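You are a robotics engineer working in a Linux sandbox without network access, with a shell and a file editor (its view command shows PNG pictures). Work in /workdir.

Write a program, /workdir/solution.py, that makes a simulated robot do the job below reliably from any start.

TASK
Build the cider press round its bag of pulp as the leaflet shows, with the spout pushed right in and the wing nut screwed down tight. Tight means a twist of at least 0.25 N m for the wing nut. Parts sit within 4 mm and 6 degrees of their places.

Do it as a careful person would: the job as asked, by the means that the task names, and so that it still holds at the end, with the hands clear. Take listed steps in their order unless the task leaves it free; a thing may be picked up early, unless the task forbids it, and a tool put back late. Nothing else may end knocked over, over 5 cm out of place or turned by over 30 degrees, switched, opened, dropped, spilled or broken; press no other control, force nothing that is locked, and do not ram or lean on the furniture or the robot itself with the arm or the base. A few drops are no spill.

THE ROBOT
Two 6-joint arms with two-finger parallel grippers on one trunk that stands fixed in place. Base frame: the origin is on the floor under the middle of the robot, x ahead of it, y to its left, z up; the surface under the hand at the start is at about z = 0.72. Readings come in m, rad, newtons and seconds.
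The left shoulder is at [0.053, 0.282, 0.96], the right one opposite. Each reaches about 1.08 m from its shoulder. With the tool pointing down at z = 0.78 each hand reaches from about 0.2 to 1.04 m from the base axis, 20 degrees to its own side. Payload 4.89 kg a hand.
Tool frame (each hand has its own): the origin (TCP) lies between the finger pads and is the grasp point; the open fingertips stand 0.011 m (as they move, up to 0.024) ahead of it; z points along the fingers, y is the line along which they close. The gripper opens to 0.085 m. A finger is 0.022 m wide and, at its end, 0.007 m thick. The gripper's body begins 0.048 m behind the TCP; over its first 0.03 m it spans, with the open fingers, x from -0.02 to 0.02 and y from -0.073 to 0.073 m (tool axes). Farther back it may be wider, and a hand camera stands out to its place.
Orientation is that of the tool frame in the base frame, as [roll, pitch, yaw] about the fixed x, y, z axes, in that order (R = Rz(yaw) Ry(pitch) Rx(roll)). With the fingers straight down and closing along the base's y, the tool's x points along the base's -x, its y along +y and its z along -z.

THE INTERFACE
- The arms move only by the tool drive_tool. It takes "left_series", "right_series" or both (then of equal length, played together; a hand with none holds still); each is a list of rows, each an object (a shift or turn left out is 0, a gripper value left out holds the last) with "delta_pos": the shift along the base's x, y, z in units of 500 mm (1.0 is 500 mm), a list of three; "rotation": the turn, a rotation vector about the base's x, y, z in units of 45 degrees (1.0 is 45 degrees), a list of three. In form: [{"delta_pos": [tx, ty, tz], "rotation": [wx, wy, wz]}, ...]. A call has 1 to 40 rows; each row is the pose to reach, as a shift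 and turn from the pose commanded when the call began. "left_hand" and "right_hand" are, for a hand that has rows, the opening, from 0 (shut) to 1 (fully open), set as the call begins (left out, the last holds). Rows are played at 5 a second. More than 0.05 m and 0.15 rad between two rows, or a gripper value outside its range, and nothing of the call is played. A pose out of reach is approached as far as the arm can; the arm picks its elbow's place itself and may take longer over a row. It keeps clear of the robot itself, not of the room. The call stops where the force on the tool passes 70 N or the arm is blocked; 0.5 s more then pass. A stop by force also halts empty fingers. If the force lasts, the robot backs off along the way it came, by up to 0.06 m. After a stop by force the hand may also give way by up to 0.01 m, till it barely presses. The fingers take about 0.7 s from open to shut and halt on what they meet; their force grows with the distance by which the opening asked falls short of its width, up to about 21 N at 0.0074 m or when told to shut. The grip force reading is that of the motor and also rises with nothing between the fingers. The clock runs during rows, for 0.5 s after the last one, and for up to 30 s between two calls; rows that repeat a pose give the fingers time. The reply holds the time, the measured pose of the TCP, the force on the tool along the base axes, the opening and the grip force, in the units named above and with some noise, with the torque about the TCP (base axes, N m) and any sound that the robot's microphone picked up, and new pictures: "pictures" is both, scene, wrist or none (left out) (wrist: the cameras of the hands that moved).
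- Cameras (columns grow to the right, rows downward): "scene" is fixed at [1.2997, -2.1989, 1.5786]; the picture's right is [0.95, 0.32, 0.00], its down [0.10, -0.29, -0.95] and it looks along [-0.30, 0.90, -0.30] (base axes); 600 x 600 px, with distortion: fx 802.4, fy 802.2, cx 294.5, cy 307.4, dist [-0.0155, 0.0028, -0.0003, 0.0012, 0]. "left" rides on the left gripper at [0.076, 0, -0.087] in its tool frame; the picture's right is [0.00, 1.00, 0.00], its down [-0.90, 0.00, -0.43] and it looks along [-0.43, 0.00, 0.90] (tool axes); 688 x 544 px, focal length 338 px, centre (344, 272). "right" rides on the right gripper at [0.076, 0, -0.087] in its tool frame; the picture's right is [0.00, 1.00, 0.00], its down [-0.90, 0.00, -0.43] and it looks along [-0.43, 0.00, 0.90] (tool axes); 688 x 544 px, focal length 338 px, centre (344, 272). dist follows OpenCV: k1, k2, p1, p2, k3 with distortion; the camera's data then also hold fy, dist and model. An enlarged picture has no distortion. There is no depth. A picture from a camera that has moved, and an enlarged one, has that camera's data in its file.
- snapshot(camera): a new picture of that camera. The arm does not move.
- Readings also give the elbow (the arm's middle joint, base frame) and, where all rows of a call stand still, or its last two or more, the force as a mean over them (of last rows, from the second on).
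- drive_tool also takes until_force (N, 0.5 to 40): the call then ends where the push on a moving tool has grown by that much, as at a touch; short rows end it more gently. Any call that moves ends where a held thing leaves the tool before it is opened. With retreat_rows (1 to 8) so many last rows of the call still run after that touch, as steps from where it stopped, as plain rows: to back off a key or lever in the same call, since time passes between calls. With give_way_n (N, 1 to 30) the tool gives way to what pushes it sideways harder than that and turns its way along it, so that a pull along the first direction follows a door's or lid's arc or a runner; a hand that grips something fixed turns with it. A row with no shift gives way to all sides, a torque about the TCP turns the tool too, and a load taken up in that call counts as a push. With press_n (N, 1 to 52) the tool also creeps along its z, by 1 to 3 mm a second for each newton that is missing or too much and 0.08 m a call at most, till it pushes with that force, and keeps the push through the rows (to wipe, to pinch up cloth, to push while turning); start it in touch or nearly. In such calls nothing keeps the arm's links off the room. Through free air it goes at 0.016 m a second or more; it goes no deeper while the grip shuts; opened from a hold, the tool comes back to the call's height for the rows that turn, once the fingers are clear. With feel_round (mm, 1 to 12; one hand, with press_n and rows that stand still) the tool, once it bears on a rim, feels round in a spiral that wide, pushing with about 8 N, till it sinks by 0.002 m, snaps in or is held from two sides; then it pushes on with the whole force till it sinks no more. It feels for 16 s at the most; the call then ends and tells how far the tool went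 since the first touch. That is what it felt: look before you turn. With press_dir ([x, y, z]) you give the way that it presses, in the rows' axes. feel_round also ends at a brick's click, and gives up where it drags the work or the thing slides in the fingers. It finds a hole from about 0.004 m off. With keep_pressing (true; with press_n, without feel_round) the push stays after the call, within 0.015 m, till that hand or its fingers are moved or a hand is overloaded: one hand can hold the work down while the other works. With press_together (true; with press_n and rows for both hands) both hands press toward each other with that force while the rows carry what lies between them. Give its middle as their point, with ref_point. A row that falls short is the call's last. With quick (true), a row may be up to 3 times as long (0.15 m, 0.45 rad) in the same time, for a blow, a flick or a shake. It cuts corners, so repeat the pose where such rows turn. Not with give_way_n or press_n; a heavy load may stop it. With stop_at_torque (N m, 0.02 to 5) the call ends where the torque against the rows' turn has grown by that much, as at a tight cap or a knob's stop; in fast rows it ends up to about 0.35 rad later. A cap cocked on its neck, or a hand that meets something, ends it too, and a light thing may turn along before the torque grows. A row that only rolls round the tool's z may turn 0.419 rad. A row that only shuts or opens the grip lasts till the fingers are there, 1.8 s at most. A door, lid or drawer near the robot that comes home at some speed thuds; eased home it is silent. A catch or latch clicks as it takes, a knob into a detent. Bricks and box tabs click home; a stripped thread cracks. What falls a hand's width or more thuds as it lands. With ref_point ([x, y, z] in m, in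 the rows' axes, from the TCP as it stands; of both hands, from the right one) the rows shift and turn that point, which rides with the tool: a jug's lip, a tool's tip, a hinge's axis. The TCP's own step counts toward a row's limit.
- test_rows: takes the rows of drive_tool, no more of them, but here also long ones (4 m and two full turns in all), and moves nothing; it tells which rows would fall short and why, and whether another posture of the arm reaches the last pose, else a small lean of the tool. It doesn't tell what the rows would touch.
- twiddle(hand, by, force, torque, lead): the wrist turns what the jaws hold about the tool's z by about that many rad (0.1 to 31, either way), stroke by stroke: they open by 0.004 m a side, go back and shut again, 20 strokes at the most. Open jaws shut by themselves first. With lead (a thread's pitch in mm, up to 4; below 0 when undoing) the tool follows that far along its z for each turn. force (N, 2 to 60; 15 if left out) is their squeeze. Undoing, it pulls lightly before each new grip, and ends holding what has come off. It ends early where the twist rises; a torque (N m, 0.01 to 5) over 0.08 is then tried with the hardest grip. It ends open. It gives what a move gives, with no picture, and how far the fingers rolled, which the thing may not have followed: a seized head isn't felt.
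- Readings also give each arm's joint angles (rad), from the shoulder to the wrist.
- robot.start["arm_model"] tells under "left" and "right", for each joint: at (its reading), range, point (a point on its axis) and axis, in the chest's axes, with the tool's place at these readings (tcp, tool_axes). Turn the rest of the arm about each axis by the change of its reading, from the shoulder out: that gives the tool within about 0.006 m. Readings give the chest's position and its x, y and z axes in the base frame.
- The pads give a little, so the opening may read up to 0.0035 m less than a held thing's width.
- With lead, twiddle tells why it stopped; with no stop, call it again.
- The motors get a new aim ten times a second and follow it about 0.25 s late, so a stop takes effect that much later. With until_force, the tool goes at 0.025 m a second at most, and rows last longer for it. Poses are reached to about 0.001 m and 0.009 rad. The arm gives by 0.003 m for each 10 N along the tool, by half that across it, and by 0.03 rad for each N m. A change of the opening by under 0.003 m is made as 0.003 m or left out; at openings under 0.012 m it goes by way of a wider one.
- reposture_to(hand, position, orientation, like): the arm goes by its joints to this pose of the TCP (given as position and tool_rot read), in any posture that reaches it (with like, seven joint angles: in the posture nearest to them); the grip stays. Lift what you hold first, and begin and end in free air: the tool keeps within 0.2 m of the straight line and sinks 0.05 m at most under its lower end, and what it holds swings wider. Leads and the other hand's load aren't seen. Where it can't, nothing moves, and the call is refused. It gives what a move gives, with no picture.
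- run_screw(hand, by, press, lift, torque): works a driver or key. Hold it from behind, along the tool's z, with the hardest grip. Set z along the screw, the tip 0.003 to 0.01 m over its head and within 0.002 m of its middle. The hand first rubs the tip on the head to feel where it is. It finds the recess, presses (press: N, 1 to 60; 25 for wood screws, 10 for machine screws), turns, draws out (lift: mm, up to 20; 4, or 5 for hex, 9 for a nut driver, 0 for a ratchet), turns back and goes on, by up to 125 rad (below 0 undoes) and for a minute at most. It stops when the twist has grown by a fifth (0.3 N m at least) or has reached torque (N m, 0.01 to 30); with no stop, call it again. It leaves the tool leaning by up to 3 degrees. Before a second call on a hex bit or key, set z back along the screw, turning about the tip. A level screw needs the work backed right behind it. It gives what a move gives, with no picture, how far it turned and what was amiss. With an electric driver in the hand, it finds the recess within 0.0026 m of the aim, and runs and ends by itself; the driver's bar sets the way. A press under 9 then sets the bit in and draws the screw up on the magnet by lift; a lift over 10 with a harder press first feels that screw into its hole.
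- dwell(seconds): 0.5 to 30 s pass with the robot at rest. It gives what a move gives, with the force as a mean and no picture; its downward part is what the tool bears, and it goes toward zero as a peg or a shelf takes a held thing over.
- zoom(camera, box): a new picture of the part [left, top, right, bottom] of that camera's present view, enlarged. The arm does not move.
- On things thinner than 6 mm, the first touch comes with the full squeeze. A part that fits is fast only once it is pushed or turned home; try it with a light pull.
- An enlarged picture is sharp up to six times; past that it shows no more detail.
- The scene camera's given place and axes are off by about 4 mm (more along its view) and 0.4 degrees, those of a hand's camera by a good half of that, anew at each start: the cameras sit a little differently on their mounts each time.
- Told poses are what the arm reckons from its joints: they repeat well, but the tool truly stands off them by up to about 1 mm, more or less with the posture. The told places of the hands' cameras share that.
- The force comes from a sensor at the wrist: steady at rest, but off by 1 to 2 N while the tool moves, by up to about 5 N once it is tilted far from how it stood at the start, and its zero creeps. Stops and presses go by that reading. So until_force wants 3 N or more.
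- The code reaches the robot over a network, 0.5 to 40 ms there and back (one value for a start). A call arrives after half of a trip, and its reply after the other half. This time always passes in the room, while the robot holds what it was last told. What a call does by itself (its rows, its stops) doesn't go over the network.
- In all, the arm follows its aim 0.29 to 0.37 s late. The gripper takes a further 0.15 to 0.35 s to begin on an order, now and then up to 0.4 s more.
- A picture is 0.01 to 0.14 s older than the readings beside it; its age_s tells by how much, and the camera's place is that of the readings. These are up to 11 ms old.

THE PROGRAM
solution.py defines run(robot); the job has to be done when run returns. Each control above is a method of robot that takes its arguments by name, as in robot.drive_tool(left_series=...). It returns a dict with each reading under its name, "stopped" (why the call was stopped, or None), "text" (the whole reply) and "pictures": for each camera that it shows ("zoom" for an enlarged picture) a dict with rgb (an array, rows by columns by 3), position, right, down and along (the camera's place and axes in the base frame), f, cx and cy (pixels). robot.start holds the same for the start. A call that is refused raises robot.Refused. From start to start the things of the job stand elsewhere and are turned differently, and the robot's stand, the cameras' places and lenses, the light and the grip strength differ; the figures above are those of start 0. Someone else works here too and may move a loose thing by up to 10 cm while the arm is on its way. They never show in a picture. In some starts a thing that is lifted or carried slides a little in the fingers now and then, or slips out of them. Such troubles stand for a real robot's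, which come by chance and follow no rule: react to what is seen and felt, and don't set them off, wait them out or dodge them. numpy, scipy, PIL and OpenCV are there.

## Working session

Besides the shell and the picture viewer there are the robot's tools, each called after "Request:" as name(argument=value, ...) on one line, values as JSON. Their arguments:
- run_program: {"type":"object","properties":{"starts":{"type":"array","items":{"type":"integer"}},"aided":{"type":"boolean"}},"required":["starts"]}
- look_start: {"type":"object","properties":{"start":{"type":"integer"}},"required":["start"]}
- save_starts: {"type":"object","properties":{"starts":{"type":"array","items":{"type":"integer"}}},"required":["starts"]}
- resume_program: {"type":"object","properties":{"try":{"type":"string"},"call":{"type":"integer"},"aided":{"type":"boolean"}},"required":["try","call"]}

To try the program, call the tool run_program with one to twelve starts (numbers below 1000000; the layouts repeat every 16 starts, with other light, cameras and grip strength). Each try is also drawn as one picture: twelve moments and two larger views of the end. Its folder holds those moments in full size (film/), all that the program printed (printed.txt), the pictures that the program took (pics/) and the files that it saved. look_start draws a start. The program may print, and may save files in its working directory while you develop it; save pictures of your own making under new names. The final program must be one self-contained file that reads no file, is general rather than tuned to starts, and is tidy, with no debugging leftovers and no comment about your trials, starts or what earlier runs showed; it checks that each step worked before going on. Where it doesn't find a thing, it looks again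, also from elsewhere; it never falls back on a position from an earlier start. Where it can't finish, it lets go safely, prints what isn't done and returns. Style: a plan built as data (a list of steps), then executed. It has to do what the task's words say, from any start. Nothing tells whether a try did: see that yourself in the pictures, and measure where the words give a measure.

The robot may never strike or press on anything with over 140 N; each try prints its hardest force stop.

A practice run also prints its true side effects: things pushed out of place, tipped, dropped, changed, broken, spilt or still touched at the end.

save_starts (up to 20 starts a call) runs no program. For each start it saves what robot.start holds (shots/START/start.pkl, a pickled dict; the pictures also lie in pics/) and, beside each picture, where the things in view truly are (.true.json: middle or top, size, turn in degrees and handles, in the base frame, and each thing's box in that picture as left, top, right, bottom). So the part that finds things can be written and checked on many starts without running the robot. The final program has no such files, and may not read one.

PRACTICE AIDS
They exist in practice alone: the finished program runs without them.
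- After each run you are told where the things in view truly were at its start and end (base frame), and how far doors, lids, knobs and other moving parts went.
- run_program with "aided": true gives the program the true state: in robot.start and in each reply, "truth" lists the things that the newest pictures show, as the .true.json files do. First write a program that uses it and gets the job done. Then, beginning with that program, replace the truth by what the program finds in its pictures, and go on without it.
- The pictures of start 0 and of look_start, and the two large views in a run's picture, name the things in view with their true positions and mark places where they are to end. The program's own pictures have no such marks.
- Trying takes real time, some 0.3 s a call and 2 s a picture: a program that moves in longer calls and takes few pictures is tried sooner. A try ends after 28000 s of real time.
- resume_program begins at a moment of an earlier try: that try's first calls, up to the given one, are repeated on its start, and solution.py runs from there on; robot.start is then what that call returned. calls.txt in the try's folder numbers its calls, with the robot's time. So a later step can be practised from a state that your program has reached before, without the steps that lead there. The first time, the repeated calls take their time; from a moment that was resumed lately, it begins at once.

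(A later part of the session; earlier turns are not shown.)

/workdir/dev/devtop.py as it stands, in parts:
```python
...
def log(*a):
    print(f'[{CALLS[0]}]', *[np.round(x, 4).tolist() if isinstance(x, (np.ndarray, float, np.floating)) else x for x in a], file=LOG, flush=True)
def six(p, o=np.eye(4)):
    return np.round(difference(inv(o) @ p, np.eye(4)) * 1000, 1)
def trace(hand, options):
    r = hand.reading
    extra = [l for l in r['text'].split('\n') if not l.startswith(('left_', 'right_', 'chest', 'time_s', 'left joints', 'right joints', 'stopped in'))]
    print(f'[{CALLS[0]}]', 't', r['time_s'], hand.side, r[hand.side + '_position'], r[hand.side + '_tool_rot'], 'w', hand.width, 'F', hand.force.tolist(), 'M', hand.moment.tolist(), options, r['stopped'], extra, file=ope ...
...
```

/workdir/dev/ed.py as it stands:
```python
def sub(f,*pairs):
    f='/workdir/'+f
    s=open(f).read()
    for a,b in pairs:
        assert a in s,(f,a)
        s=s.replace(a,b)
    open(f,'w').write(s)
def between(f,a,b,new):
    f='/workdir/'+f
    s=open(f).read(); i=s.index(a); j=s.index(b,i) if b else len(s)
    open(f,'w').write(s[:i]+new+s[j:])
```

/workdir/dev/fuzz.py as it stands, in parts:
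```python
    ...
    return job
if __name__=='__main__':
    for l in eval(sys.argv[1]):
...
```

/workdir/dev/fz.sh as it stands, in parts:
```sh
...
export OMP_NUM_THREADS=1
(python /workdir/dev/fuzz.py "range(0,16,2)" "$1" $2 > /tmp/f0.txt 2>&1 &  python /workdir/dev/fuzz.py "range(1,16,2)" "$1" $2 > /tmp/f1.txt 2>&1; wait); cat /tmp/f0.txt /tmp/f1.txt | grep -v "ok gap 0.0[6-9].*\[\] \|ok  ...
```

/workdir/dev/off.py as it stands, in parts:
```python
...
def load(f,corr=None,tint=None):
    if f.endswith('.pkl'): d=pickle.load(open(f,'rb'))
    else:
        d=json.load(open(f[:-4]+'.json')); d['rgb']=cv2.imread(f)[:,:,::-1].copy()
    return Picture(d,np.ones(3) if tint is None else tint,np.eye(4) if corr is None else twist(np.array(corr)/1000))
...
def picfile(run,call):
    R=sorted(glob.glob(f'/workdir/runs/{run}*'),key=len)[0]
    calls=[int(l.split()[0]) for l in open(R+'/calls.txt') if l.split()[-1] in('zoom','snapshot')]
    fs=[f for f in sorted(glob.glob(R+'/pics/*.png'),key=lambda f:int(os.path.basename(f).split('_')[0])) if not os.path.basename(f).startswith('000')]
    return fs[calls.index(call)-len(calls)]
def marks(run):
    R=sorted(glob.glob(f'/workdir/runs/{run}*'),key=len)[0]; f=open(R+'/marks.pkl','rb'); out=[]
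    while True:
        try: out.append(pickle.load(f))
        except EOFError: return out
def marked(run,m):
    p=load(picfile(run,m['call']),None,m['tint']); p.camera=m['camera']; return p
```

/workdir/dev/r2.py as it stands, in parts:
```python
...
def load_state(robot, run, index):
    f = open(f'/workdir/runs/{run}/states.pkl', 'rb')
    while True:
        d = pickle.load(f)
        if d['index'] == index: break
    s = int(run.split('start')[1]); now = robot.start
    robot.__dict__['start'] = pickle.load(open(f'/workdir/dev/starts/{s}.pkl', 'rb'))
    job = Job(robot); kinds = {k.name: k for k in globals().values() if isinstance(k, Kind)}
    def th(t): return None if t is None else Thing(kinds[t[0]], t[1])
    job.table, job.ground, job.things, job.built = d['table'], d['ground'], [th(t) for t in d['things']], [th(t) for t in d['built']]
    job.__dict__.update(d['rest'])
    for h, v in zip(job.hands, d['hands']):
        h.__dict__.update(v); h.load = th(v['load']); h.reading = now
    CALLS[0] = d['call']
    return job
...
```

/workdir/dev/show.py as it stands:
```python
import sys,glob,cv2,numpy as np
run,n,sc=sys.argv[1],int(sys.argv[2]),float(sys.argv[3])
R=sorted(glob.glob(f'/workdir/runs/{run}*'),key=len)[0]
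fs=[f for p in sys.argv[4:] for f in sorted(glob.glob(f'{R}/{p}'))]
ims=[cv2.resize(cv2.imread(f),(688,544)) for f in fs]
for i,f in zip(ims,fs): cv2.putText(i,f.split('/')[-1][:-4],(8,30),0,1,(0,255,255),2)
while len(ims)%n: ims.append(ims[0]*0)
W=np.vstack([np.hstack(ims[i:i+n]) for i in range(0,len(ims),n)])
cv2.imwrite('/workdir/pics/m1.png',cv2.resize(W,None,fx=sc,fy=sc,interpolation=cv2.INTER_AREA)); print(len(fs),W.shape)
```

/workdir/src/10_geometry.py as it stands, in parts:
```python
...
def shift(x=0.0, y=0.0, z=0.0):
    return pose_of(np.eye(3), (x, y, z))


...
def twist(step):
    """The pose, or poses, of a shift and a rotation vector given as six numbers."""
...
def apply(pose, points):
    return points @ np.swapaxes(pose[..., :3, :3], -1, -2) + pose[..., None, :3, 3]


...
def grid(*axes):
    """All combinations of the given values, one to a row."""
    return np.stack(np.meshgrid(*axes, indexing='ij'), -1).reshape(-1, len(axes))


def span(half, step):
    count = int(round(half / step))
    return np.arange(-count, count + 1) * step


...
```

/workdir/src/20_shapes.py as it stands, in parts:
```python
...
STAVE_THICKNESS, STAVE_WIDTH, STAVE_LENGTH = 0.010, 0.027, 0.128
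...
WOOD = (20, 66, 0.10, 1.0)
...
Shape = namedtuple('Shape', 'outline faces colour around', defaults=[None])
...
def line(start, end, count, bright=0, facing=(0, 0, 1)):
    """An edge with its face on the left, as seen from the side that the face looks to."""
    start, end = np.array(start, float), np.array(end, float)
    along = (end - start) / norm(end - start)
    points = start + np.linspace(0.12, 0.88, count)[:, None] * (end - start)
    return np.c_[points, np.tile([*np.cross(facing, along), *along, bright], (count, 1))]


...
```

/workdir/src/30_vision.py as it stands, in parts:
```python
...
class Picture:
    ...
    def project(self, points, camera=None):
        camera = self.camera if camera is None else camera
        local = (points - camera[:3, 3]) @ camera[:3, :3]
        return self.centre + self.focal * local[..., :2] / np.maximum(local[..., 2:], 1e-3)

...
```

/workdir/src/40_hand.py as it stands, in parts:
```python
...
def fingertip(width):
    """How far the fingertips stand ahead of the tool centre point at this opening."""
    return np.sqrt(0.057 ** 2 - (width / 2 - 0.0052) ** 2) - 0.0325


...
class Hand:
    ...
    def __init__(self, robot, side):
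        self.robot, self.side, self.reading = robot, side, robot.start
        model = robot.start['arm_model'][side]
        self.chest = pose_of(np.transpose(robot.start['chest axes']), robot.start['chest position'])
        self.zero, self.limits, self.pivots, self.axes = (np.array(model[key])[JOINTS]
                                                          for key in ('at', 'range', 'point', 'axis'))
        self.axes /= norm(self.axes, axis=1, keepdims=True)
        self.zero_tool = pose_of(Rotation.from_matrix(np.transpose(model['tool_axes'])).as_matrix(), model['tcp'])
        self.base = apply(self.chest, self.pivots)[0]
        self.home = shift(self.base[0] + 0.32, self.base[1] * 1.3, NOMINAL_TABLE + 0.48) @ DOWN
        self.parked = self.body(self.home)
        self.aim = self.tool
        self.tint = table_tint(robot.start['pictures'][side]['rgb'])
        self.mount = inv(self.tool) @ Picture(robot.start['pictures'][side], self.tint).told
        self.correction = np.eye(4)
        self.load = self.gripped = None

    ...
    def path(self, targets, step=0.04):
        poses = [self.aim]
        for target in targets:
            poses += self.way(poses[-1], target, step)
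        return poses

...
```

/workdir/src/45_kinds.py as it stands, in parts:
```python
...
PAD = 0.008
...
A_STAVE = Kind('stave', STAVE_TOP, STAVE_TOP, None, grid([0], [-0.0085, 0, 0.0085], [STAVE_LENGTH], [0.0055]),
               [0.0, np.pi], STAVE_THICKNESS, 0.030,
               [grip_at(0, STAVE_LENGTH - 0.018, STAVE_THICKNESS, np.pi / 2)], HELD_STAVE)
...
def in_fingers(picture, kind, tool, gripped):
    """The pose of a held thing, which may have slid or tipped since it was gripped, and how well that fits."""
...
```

```bash
cd /workdir && cat > dev/st.py <<'E'
import sys,glob,re,ast,collections,numpy as np
S=collections.defaultdict(list)
for a in sys.argv[1:]:
  for R in sorted(glob.glob(f'/workdir/runs/{a}*')):
    kind=''
    for l in open(R+'/log.txt'):
        w=l.split(); v=[ast.literal_eval(x) for x in re.findall(r'\[[-\d., e]+,[-\d., e]+\]',l)]
        if len(w)<3: continue
        if w[1]=='choice': kind=w[2]
        n=[float(x) for x in re.findall(r' (\d\.\d+)(?= |$)',l.split('[',2)[1])]
        if w[1]=='fingers':
            u=v[1] if n[1]>1.15*n[0] else v[0]; S['fit '+w[2]].append(max(n[:2]))
            if max(abs(u[0]),abs(u[2]))>2.5 or abs(u[4])>60: print(R.split('/')[-1],l.strip()[:150])
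        if w[1]=='pan': S['pan with '+kind].append(n[0])
        if w[1] in('close','confirm'): S[w[1]+' '+w[2]].append(n[0])
        if w[1]=='nut': S['nut'].append(n[0])
        if w[1] in('view',): S['view'].append(n[0])
for k in sorted(S): print(k,len(S[k]),np.round(np.quantile(S[k],[0,0.1,0.5,1]),2))
E
python dev/st.py 016 018; python dev/show.py 018_start7 3 0.6 'm07[69]*.jpg' 'm086*.jpg' 'm146*.jpg' 'm58*.jpg'
```

```text
016_start1 [107] fingers stave 0.3214 0.4762 [-0.1, 0.3, -0.8, -0.2, 1.1, 3.2] [2.4, 0.3, -3.6, 0.2, 17.7, 1.4]
016_start1 [123] fingers stave 0.4405 0.5714 [0.2, 0.1, -0.9, 0.0, 1.0, 1.9] [2.2, -0.0, -3.0, -1.5, 21.2, 4.1]
016_start1 [125] fingers stave 0.4643 0.5595 [-0.2, 0.0, -1.2, -0.2, 6.7, 1.4] [2.6, -0.1, -4.3, -2.2, 27.2, 1.1]
016_start1 [131] fingers stave 0.4643 0.5476 [-0.5, 0.0, -0.8, -1.1, 0.3, 4.3] [-5.6, 0.2, 4.1, 0.5, 90.8, -0.7]
016_start1 [255] fingers stave 0.4762 0.631 [0.1, -0.1, -0.5, -0.7, -2.0, 1.5] [2.6, -0.2, -3.2, -3.2, 17.0, -0.2]
016_start1 [321] fingers stave 0.5119 0.6429 [0.1, -0.0, -0.5, -0.3, -2.4, 1.7] [2.9, -0.2, -3.6, -2.5, 19.2, 1.8]
016_start2 [112] fingers stave 0.4881 0.5714 [0.1, -0.1, -0.2, -1.0, -2.3, 0.9] [2.6, -0.3, -3.2, -1.5, 19.5, -0.4]
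016_start2 [128] fingers stave 0.4762 0.5714 [0.0, 0.1, 0.1, 0.7, -1.3, -1.7] [6.4, 0.3, -9.6, 6.6, 2.0, -9.8]
016_start2 [177] fingers stave 0.4286 0.5476 [-0.1, -0.2, -0.2, 1.1, -3.2, -1.8] [-13.1, -0.5, -6.1, -0.7, 203.6, 4.1]
016_start2 [195] fingers stave 0.4643 0.5357 [-0.1, 0.5, -0.4, -1.7, 2.6, 1.4] [-7.1, 0.7, 6.9, 3.1, 47.4, -4.3]
016_start2 [230] fingers stave 0.4405 0.5238 [0.4, 0.2, -0.1, -3.7, 0.8, 3.8] [2.6, 0.1, -2.6, -7.6, 8.4, 7.0]
016_start2 [304] fingers stave 0.4762 0.5714 [0.2, -0.0, -0.3, -1.2, -0.2, 2.3] [7.1, 0.1, -12.2, 2.3, -33.1, -0.9]
016_start2 [322] fingers stave 0.3452 0.4762 [-0.4, -0.3, -0.4, -2.7, 18.2, 2.7] [2.9, -0.4, -1.4, -5.5, 13.5, 7.1]
016_start3 [77] fingers spout 0.3409 0.8523 [-0.1, 1.0, -0.3, 0.0, -1.1, 3.1] [1.5, 1.8, 1.6, -0.9, -125.7, -1.2]
018_start3 [164] fingers stave 0.4524 0.5357 [0.4, 0.2, -0.1, 0.6, -8.0, -1.6] [5.2, 0.1, -7.2, 0.1, 0.9, 3.4]
018_start3 [196] fingers stave 0.4762 0.5952 [-0.2, -0.0, -0.1, 4.1, 3.8, -10.3] [-4.8, -0.3, 4.5, 3.1, 65.7, -8.3]
018_start3 [262] fingers stave 0.3214 0.4286 [-0.1, 0.7, -0.2, -1.5, 3.2, 3.5] [-2.0, 1.4, 4.7, 4.0, 83.4, -0.4]
018_start3 [264] fingers stave 0.2976 0.5 [-0.1, -0.2, -0.3, -0.0, 4.6, -0.4] [-8.6, -0.4, 8.8, 8.3, 11.3, -6.5]
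018_start3 [270] fingers stave 0.3095 0.5833 [0.1, -0.3, -0.3, 8.1, 6.6, -2.8] [-7.3, -0.4, 7.4, 10.3, 54.8, -4.6]
018_start3 [308] fingers stave 0.381 0.5119 [-0.0, 0.5, -0.2, -1.2, -3.7, 2.8] [4.1, 0.6, -4.7, -2.2, 50.1, 5.0]
018_start7 [105] fingers stave 0.3333 0.5714 [0.5, -0.0, 0.7, 3.0, -5.6, -3.6] [-4.6, -0.1, 9.5, -0.2, 17.9, 5.0]
018_start7 [117] fingers stave 0.5238 0.6905 [0.1, 0.1, -0.1, 3.3, 5.7, -4.4] [-0.2, -0.4, 4.7, 0.1, -2.9, 3.2]
018_start7 [123] fingers stave 0.5 0.6905 [0.6, -0.0, 0.4, 0.7, 4.1, -1.4] [0.2, -0.1, 4.9, 0.5, -3.5, 1.1]
018_start7 [139] fingers stave 0.4762 0.6905 [0.5, 0.0, 0.0, -0.8, 16.7, 1.7] [0.9, -0.0, 7.2, -2.3, -5.0, 2.3]
018_start7 [145] fingers stave 0.4762 0.6786 [0.3, 0.1, -0.1, -0.2, 16.0, 1.8] [0.6, 0.1, 7.4, -1.3, -4.2, 4.3]
018_start7 [304] fingers stave 0.5 0.619 [-0.0, 1.1, -0.1, -1.3, -4.2, 1.8] [-3.5, 0.8, 3.4, -3.9, 54.3, 4.8]
close block 4 [0.92 0.93 0.95 0.99]
close hoop 5 [0.81 0.83 0.87 0.88]
close plate 4 [0.95 0.95 0.97 0.99]
close spout 5 [0.55 0.7  0.99 1.  ]
close stave 56 [0.71 0.81 0.93 1.  ]
close washer 4 [0.9  0.91 0.97 1.  ]
close wing 4 [0.91 0.92 0.92 0.94]
confirm block 4 [0.84 0.84 0.84 0.88]
confirm hoop 4 [0.84 0.85 0.86 0.88]
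confirm plate 4 [0.77 0.77 0.77 0.78]
confirm stave 56 [0.73 0.91 0.93 1.  ]
confirm washer 4 [0.85 0.85 0.86 0.89]
confirm wing 4 [0.84 0.85 0.89 0.9 ]
fit block 8 [0.7  0.7  0.77 0.86]
fit hoop 9 [0.22 0.22 0.24 0.26]
fit plate 9 [0.76 0.76 0.8  0.88]
fit spout 14 [0.5  0.73 0.83 0.9 ]
fit stave 128 [0.38 0.5  0.61 0.73]
fit washer 8 [0.86 0.87 0.9  0.95]
fit wing 8 [0.72 0.74 0.79 0.83]
nut 48 [0.68 0.73 0.77 0.82]
pan with block 4 [0.35 0.35 0.35 0.37]
pan with hoop 4 [0.41 0.42 0.43 0.45]
pan with plate 5 [0. 0. 0. 0.]
pan with stave 72 [0.06 0.48 0.66 0.91]
pan with washer 4 [0.33 0.34 0.35 0.37]
pan with wing 4 [0.32 0.33 0.35 0.38]
view 5 [0.91 0.91 0.92 0.97]
5 (1088, 2064, 3)
```

View /workdir/pics/m1.png

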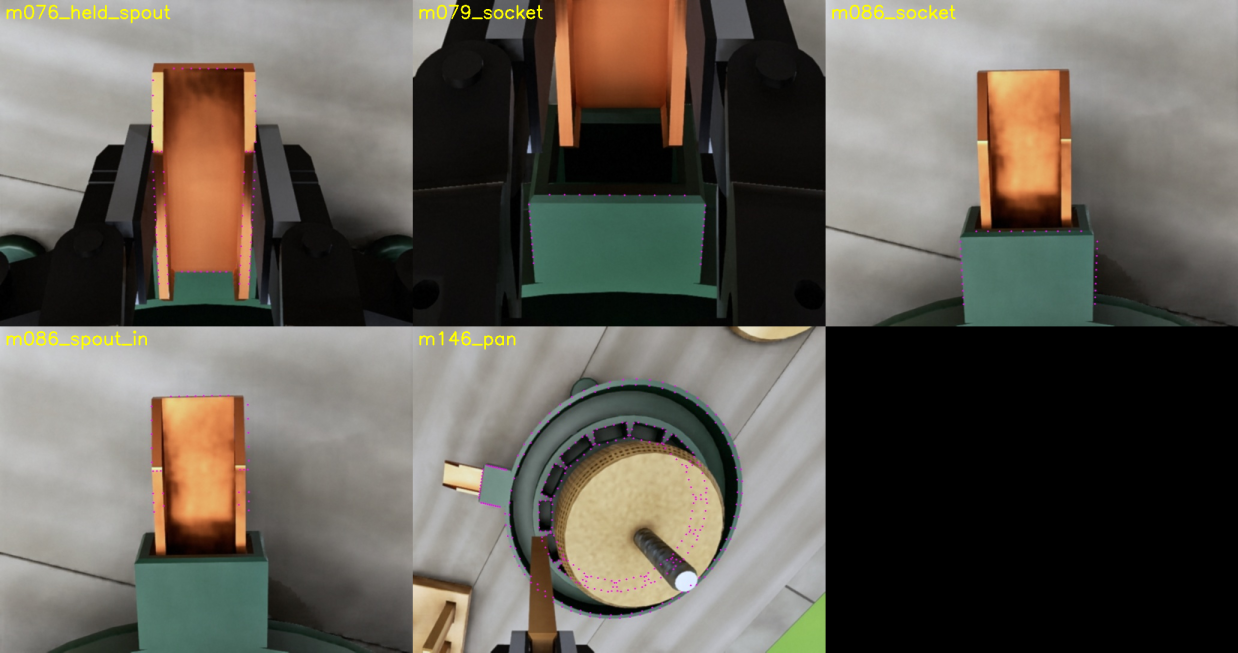

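```bash
cd /workdir && python dev/show.py 018_start3 3 0.65 'm164_held*' 'm196_held*' 'm262_held*' 'm264_held*' 'm270_held*' 'm266_held*' 'm272_held*' 'm308_held*'
```

```text
6 (1088, 2064, 3)
```

View /workdir/pics/m1.png

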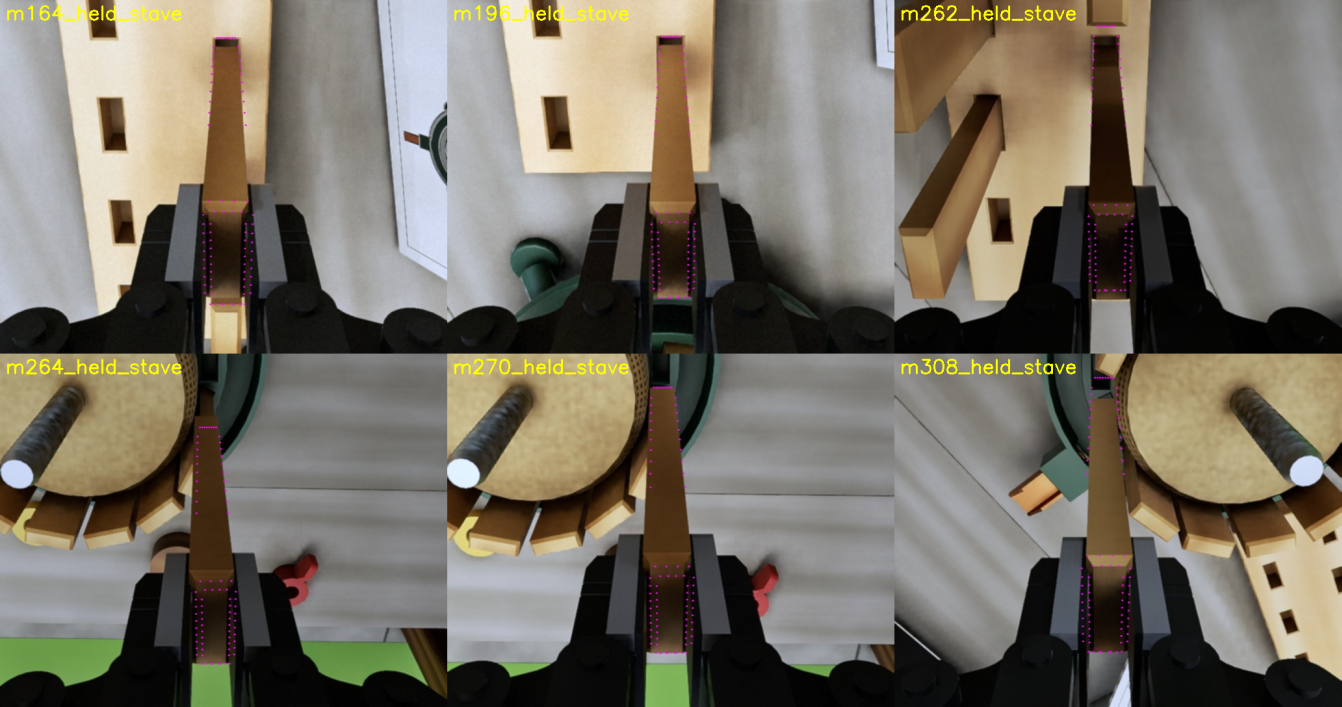

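```bash
cd /workdir && cat > dev/h1.py <<'E'
import sys; sys.path.insert(0,'/workdir/dev')
from off import *
def held(run,tag):
    f=open(f'/workdir/runs/{run}/states.pkl','rb'); S=[]
    while True:
        try: S.append(pickle.load(f))
        except EOFError: break
    for m in marks(run):
        if m['tag']==tag:
            H=min(S[-1]['hands'],key=lambda h:norm((m['camera']@inv(h['mount']@h['correction']))[:3,3]-m['pose'][:3,3])+ (0 if json.load(open(picfile(run,m['call'])[:-4]+'.json')).get('camera',h['side'])==h['side'] else 1))
            side=[l.split()[3] for l in open(f'/workdir/runs/{run}/trace.txt') if int(l[1:l.index(']')])<m['call']][-1]
            H=[h for h in S[-1]['hands'] if h['side']==side][0]
            yield m,m['camera']@inv(H['mount']@H['correction'])
if __name__=='__main__':
    rows=[]
    for run in ('016_start1','016_start2','018_start3','018_start7'):
        for m,tool in held(run,'held stave'):
            p=marked(run,m); pose=tool@inv(A_STAVE.grips[0])
            # strip along the middle of the side and over the top
            side=np.c_[np.zeros(300),np.full(300,-0.0135),np.linspace(-0.05,0.128,300)]
            top=np.c_[np.zeros(200),np.linspace(-0.0135,0.02,200),np.full(200,0.128)]
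            pts=np.vstack([side,top])[:,None]+np.c_[span(0.002,0.001),np.zeros(5),np.zeros(5)]
            px=p.project(apply(pose,pts.reshape(-1,3))).reshape(500,5,2).astype(np.float32)
            rows.append(cv2.remap(p.image,px,None,cv2.INTER_LINEAR))
    W=np.clip(np.hstack(rows),0,255); W=(np.sqrt(W/255)*255).astype(np.uint8); W[[84,299,460],::5]=255
    cv2.imwrite('/workdir/pics/m1.png',cv2.resize(W,None,fx=2,fy=2,interpolation=cv2.INTER_NEAREST)[:,:,::-1]); print(W.shape)
E
python dev/h1.py
```

```text
(500, 640, 3)
```

View /workdir/pics/m1.png

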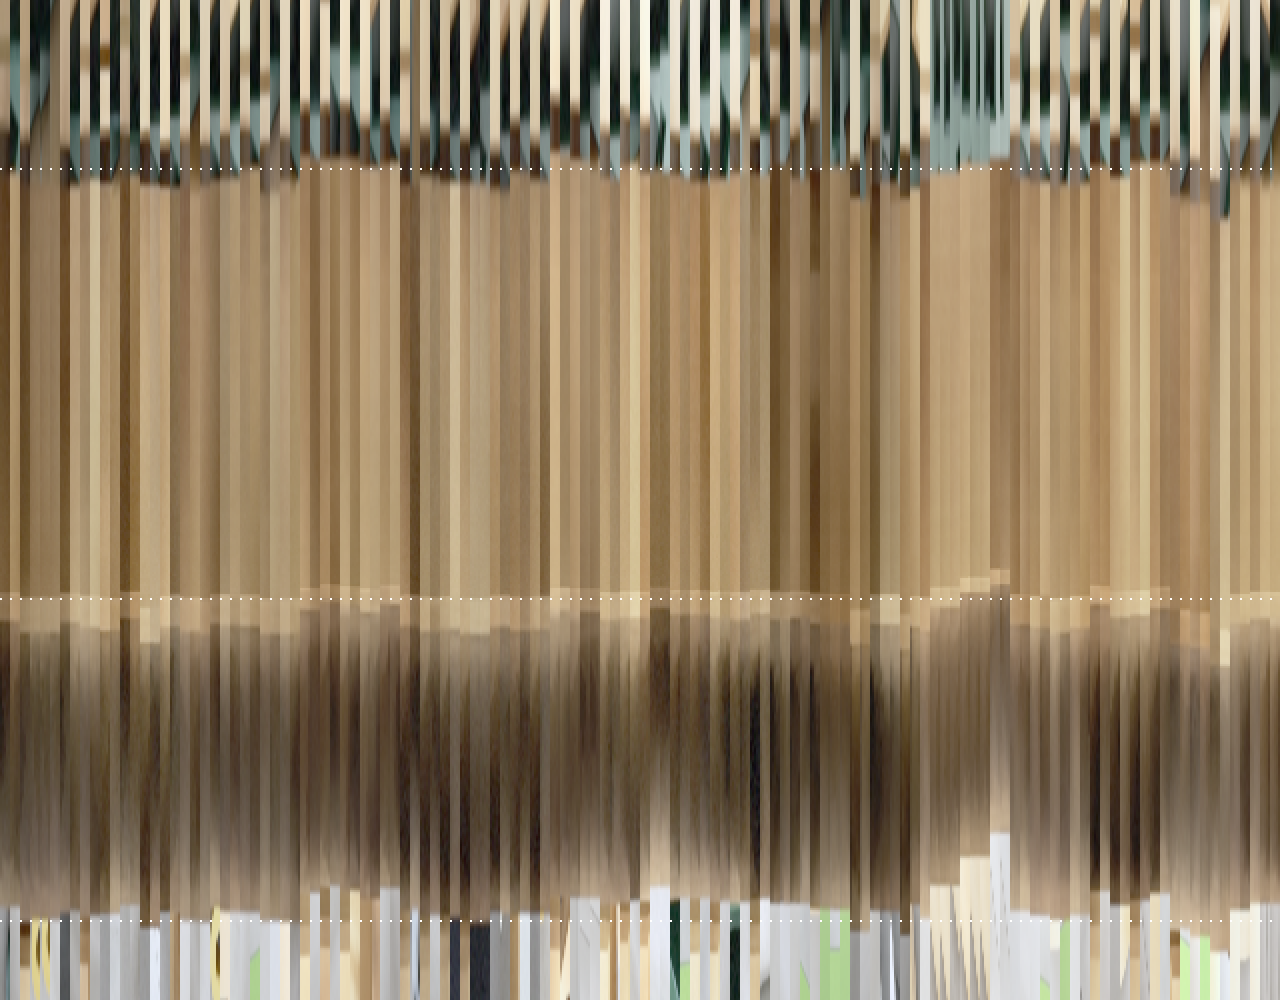

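```bash
cd /workdir && python - <<'E'
import sys; sys.path.insert(0,'dev')
from ed import *
between('src/20_shapes.py',"HELD_STAVE =","RACK = Shape",'''HELD_STAVE = Shape(np.vstack([
    line((-0.004, -0.0135, 0.002), (0.004, -0.0135, 0.002), 12, facing=(0, -1, 0)),
    line((0.004, -0.0135, STAVE_LENGTH - 0.002), (-0.004, -0.0135, STAVE_LENGTH - 0.002), 4, facing=(0, -1, 0)),
    line((-0.0035, -0.0115, STAVE_LENGTH), (0.0035, -0.0115, STAVE_LENGTH), 8),
    line((0.0035, 0.0117, STAVE_LENGTH), (-0.0035, 0.0117, STAVE_LENGTH), 10),
    line((0.005, -0.0125, 0.0), (0.005, -0.0125, 0.1), 6, facing=(0, -1, 0)),
    line((-0.005, -0.0125, 0.1), (-0.005, -0.0125, 0.0), 6, facing=(0, -1, 0))]),
    grid([0.0], [-0.0135], [0.008, 0.014, 0.025, 0.05]), WOOD)
''')
E
cat > dev/h2.py <<'E'
from h1 import *
def log(*a): L.append(a)
rng=np.random.default_rng(0); L=[]; E=[]; E2=[]
D=[(m,tool,marked(run,m),run) for run in ('016_start1','016_start2','018_start3','018_start7') for m,tool in held(run,'held stave')]
for m,tool,p,run in D:
    g=inv(A_STAVE.grips[0]); pose,fit=in_fingers(p,A_STAVE,tool,g); d=six(pose,tool@g); E.append([*d,fit,*L[-1][2:4]])
    if abs(d[1])>2.5 or abs(d[2])>3 or fit<0.6: print(run,m['call'],d,np.round(L[-1][2:4],2))
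    pads=shift(z=fingertip(0.01)-PAD); sl=pads@twist([rng.uniform(-.006,.006),0,rng.uniform(-.008,.008),0,rng.uniform(-.15,.15),0])@inv(pads)
    q,fit=in_fingers(p,A_STAVE,tool,sl@g); E2.append([*six(q,pose),fit])
E=np.array(E);E2=np.array(E2); print(np.quantile(E,[0,.1,.5,.9,1],axis=0)); print(np.quantile(E2,[0,.05,.5,.95,1],axis=0)); print((abs(E2[:,1])>1.5).mean(),(abs(E2[:,2])>4).mean())
E
cd dev && time python h2.py
```

```text
Traceback (most recent call last):
  File "/workdir/dev/h2.py", line 6, in <module>
    g=inv(A_STAVE.grips[0]); pose,fit=in_fingers(p,A_STAVE,tool,g); d=six(pose,tool@g); E.append([*d,fit,*L[-1][2:4]])
                                      ~~~~~~~~~~^^^^^^^^^^^^^^^^^^
  File "<string>", line 732, in in_fingers
NameError: name 'log' is not defined

real	0m5.452s
user	0m4.310s
sys	0m1.275s
```

```bash
cd /workdir/dev && sed -i 's/^def log(\*a): L.append(a)/import off; off.log=lambda *a: L.append(a)/' h2.py && sed -i 's/^D=\[(m,tool,marked(run,m),run) for run in (\(.*\)) for m,tool in held(run,.held stave.)\]/D=((m,tool,marked(run,m),run) for run in (\1) for m,tool in held(run,"held stave"))/' h2.py && time python h2.py
```

```text
016_start1 107 [  0.2  -3.1  -3.1 -36.3  -1.5   1.8] [0.43 0.65]
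016_start1 123 [ 0.1 -0.2  3.6 12.  -1.7  0.8] [0.52 0.78]
016_start1 131 [-0.2  0.6  0.3  1.5 -0.1 -0.5] [0.54 0.61]
016_start1 137 [-0.1 -0.1  3.1 10.3 -0.9  0.2] [0.57 0.8 ]
016_start1 172 [-0.4 -0.6  3.5 12.1  0.2 -0. ] [0.61 0.91]
016_start1 203 [ 0.8 -4.5  4.6 -6.9 -1.1  2.1] [0.67 0.78]
016_start1 219 [ 0.9 -0.   3.2  4.5 -0.5  2.3] [0.67 0.89]
016_start1 255 [ -0.1  -4.5   5.2 -11.    0.1   1.3] [0.5  0.78]
016_start1 258 [-0.1  0.6  3.4 17.7 -0.9  1. ] [0.57 0.8 ]
016_start1 273 [-0.4  0.   3.4 11.6  0.3 -0.5] [0.65 0.87]
016_start1 307 [-0.3 -1.6  3.4  4.7 -0.6  0.3] [0.7  0.91]
016_start1 340 [-0.2 -0.5  3.8 10.1  0.2 -1.7] [0.61 0.89]
016_start2 112 [ 0.1 -3.7  9.9 33.8 -0.6  0.6] [0.61 0.8 ]
016_start2 128 [ 0.3 -3.5  8.3 21.1 -1.7  1.1] [0.7  0.87]
016_start2 130 [  0.3   0.1  -6.2 -41.   -1.6   2.4] [0.61 0.78]
016_start2 193 [ 0.  -2.   7.9 20.4  0.2  0.3] [0.67 0.8 ]
016_start2 212 [-0.3 -0.2  3.3 12.4  0.3 -0.1] [0.7  0.91]
016_start2 227 [-0.7 -0.3  3.2  8.9  2.3 -3.4] [0.67 0.87]
016_start2 230 [-0.5 -0.3  3.7 10.7  1.3 -0.3] [0.61 0.85]
016_start2 236 [-0.3 -0.3  3.6  9.9  0.2 -0.7] [0.57 0.91]
016_start2 304 [  0.2  -8.4   8.8 -14.9  -1.1   1.3] [0.72 0.87]
016_start2 306 [-0.3 -2.8  2.2 -1.1 -0.4 -2.6] [0.59 0.78]
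016_start2 322 [-0.6 -2.   3.1  8.1  0.8 -0.1] [0.61 0.89]
018_start3 110 [ -1.1  -7.1   6.8 -13.7   1.6  -3.8] [0.63 0.76]
018_start3 213 [ -0.8  -3.7   1.3 -38.7   1.6  -3.4] [0.65 0.8 ]
018_start3 230 [ -0.1  76.2  12.4 591.2   0.4   1.7] [0.33 0.7 ]
018_start3 232 [ -0.1  76.6  12.1 591.8   0.3   1.4] [0.41 0.74]
018_start3 248 [  0.1  75.8  12.8 590.5  -0.1   0.6] [0.5 0.8]
018_start3 262 [ 1.1 10.1 -1.2 67.7 -1.2  3.1] [0.35 0.78]
018_start3 264 [ -0.2  76.7  12.9 593.8   0.8   2.1] [0.52 0.74]
018_start3 290 [  0.7  -3.1   4.8 -10.   -0.2   2.1] [0.5  0.83]
018_start3 306 [ 2.3 -0.   2.8 14.  -3.4  3.2] [0.41 0.59]
018_start3 314 [ 0.   0.3  1.2  5.  -0.   0.2] [0.54 0.61]
018_start3 329 [  1.   -3.9   5.  -18.2  -1.4   2.6] [0.57 0.83]
018_start7 139 [-0.8 -0.1 -4.9 11.3  2.1 -2.5] [0.63 0.91]
018_start7 145 [-0.6 -0.1 -4.9 11.4  0.9 -1.8] [0.65 0.91]
018_start7 159 [  0.1  -4.7   4.6 -11.8  -0.8  -0.1] [0.65 0.78]
018_start7 177 [-0.4 -0.3  3.4 12.5 -0.5 -2.2] [0.74 0.89]
018_start7 191 [ -0.7  -4.1   4.6 -13.1   0.8  -3. ] [0.63 0.83]
018_start7 193 [-1.  -0.2  3.5 11.2  3.6 -3.9] [0.59 0.87]
018_start7 239 [-0.  -0.6  3.2 16.1 -2.3 -0.9] [0.74 0.91]
018_start7 241 [-0.2 -0.6  3.3 16.3 -0.7 -0.7] [0.61 0.89]
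018_start7 255 [  0.   -7.    5.  -20.8  -1.4  -0.6] [0.65 0.8 ]
018_start7 306 [ 0.3  2.6 -0.1 26.  -1.1  0.9] [0.76 0.8 ]
018_start7 320 [ 0.7 -1.1  4.4 -9.1 -1.7  1.3] [0.61 0.8 ]
018_start7 322 [ 0.6  3.3  2.5 12.2 -3.1  1.1] [0.35 0.85]
[[ -1.3    -8.4    -6.2   -42.     -3.4    -4.6     0.543   0.326   0.478]
 [ -0.73   -2.89   -0.13   -9.86   -1.53   -2.53    0.739   0.522   0.761]
 [ -0.3    -0.3     2.15    7.95    0.2    -0.55    0.826   0.674   0.848]
 [  0.8     1.      4.66   16.72    1.6     2.1     0.913   0.826   0.913]
 [  2.3    76.7    12.9   593.8     3.8     3.8     0.978   0.978   0.913]]
[[  -1.3    -74.6     -9.3   -675.      -1.5     -3.1      0.522]
 [  -0.3     -5.53    -6.83   -49.84    -1.13    -1.365    0.696]
 [   0.       0.       0.      -0.       0.1     -0.       0.826]
 [   0.4      2.165    6.96    24.16     1.265    2.1      0.913]
 [   2.2     77.      39.     580.8      2.3      4.1      0.935]]
0.3046875 0.1875
real	0m51.453s
user	0m48.757s
sys	0m2.517s
```

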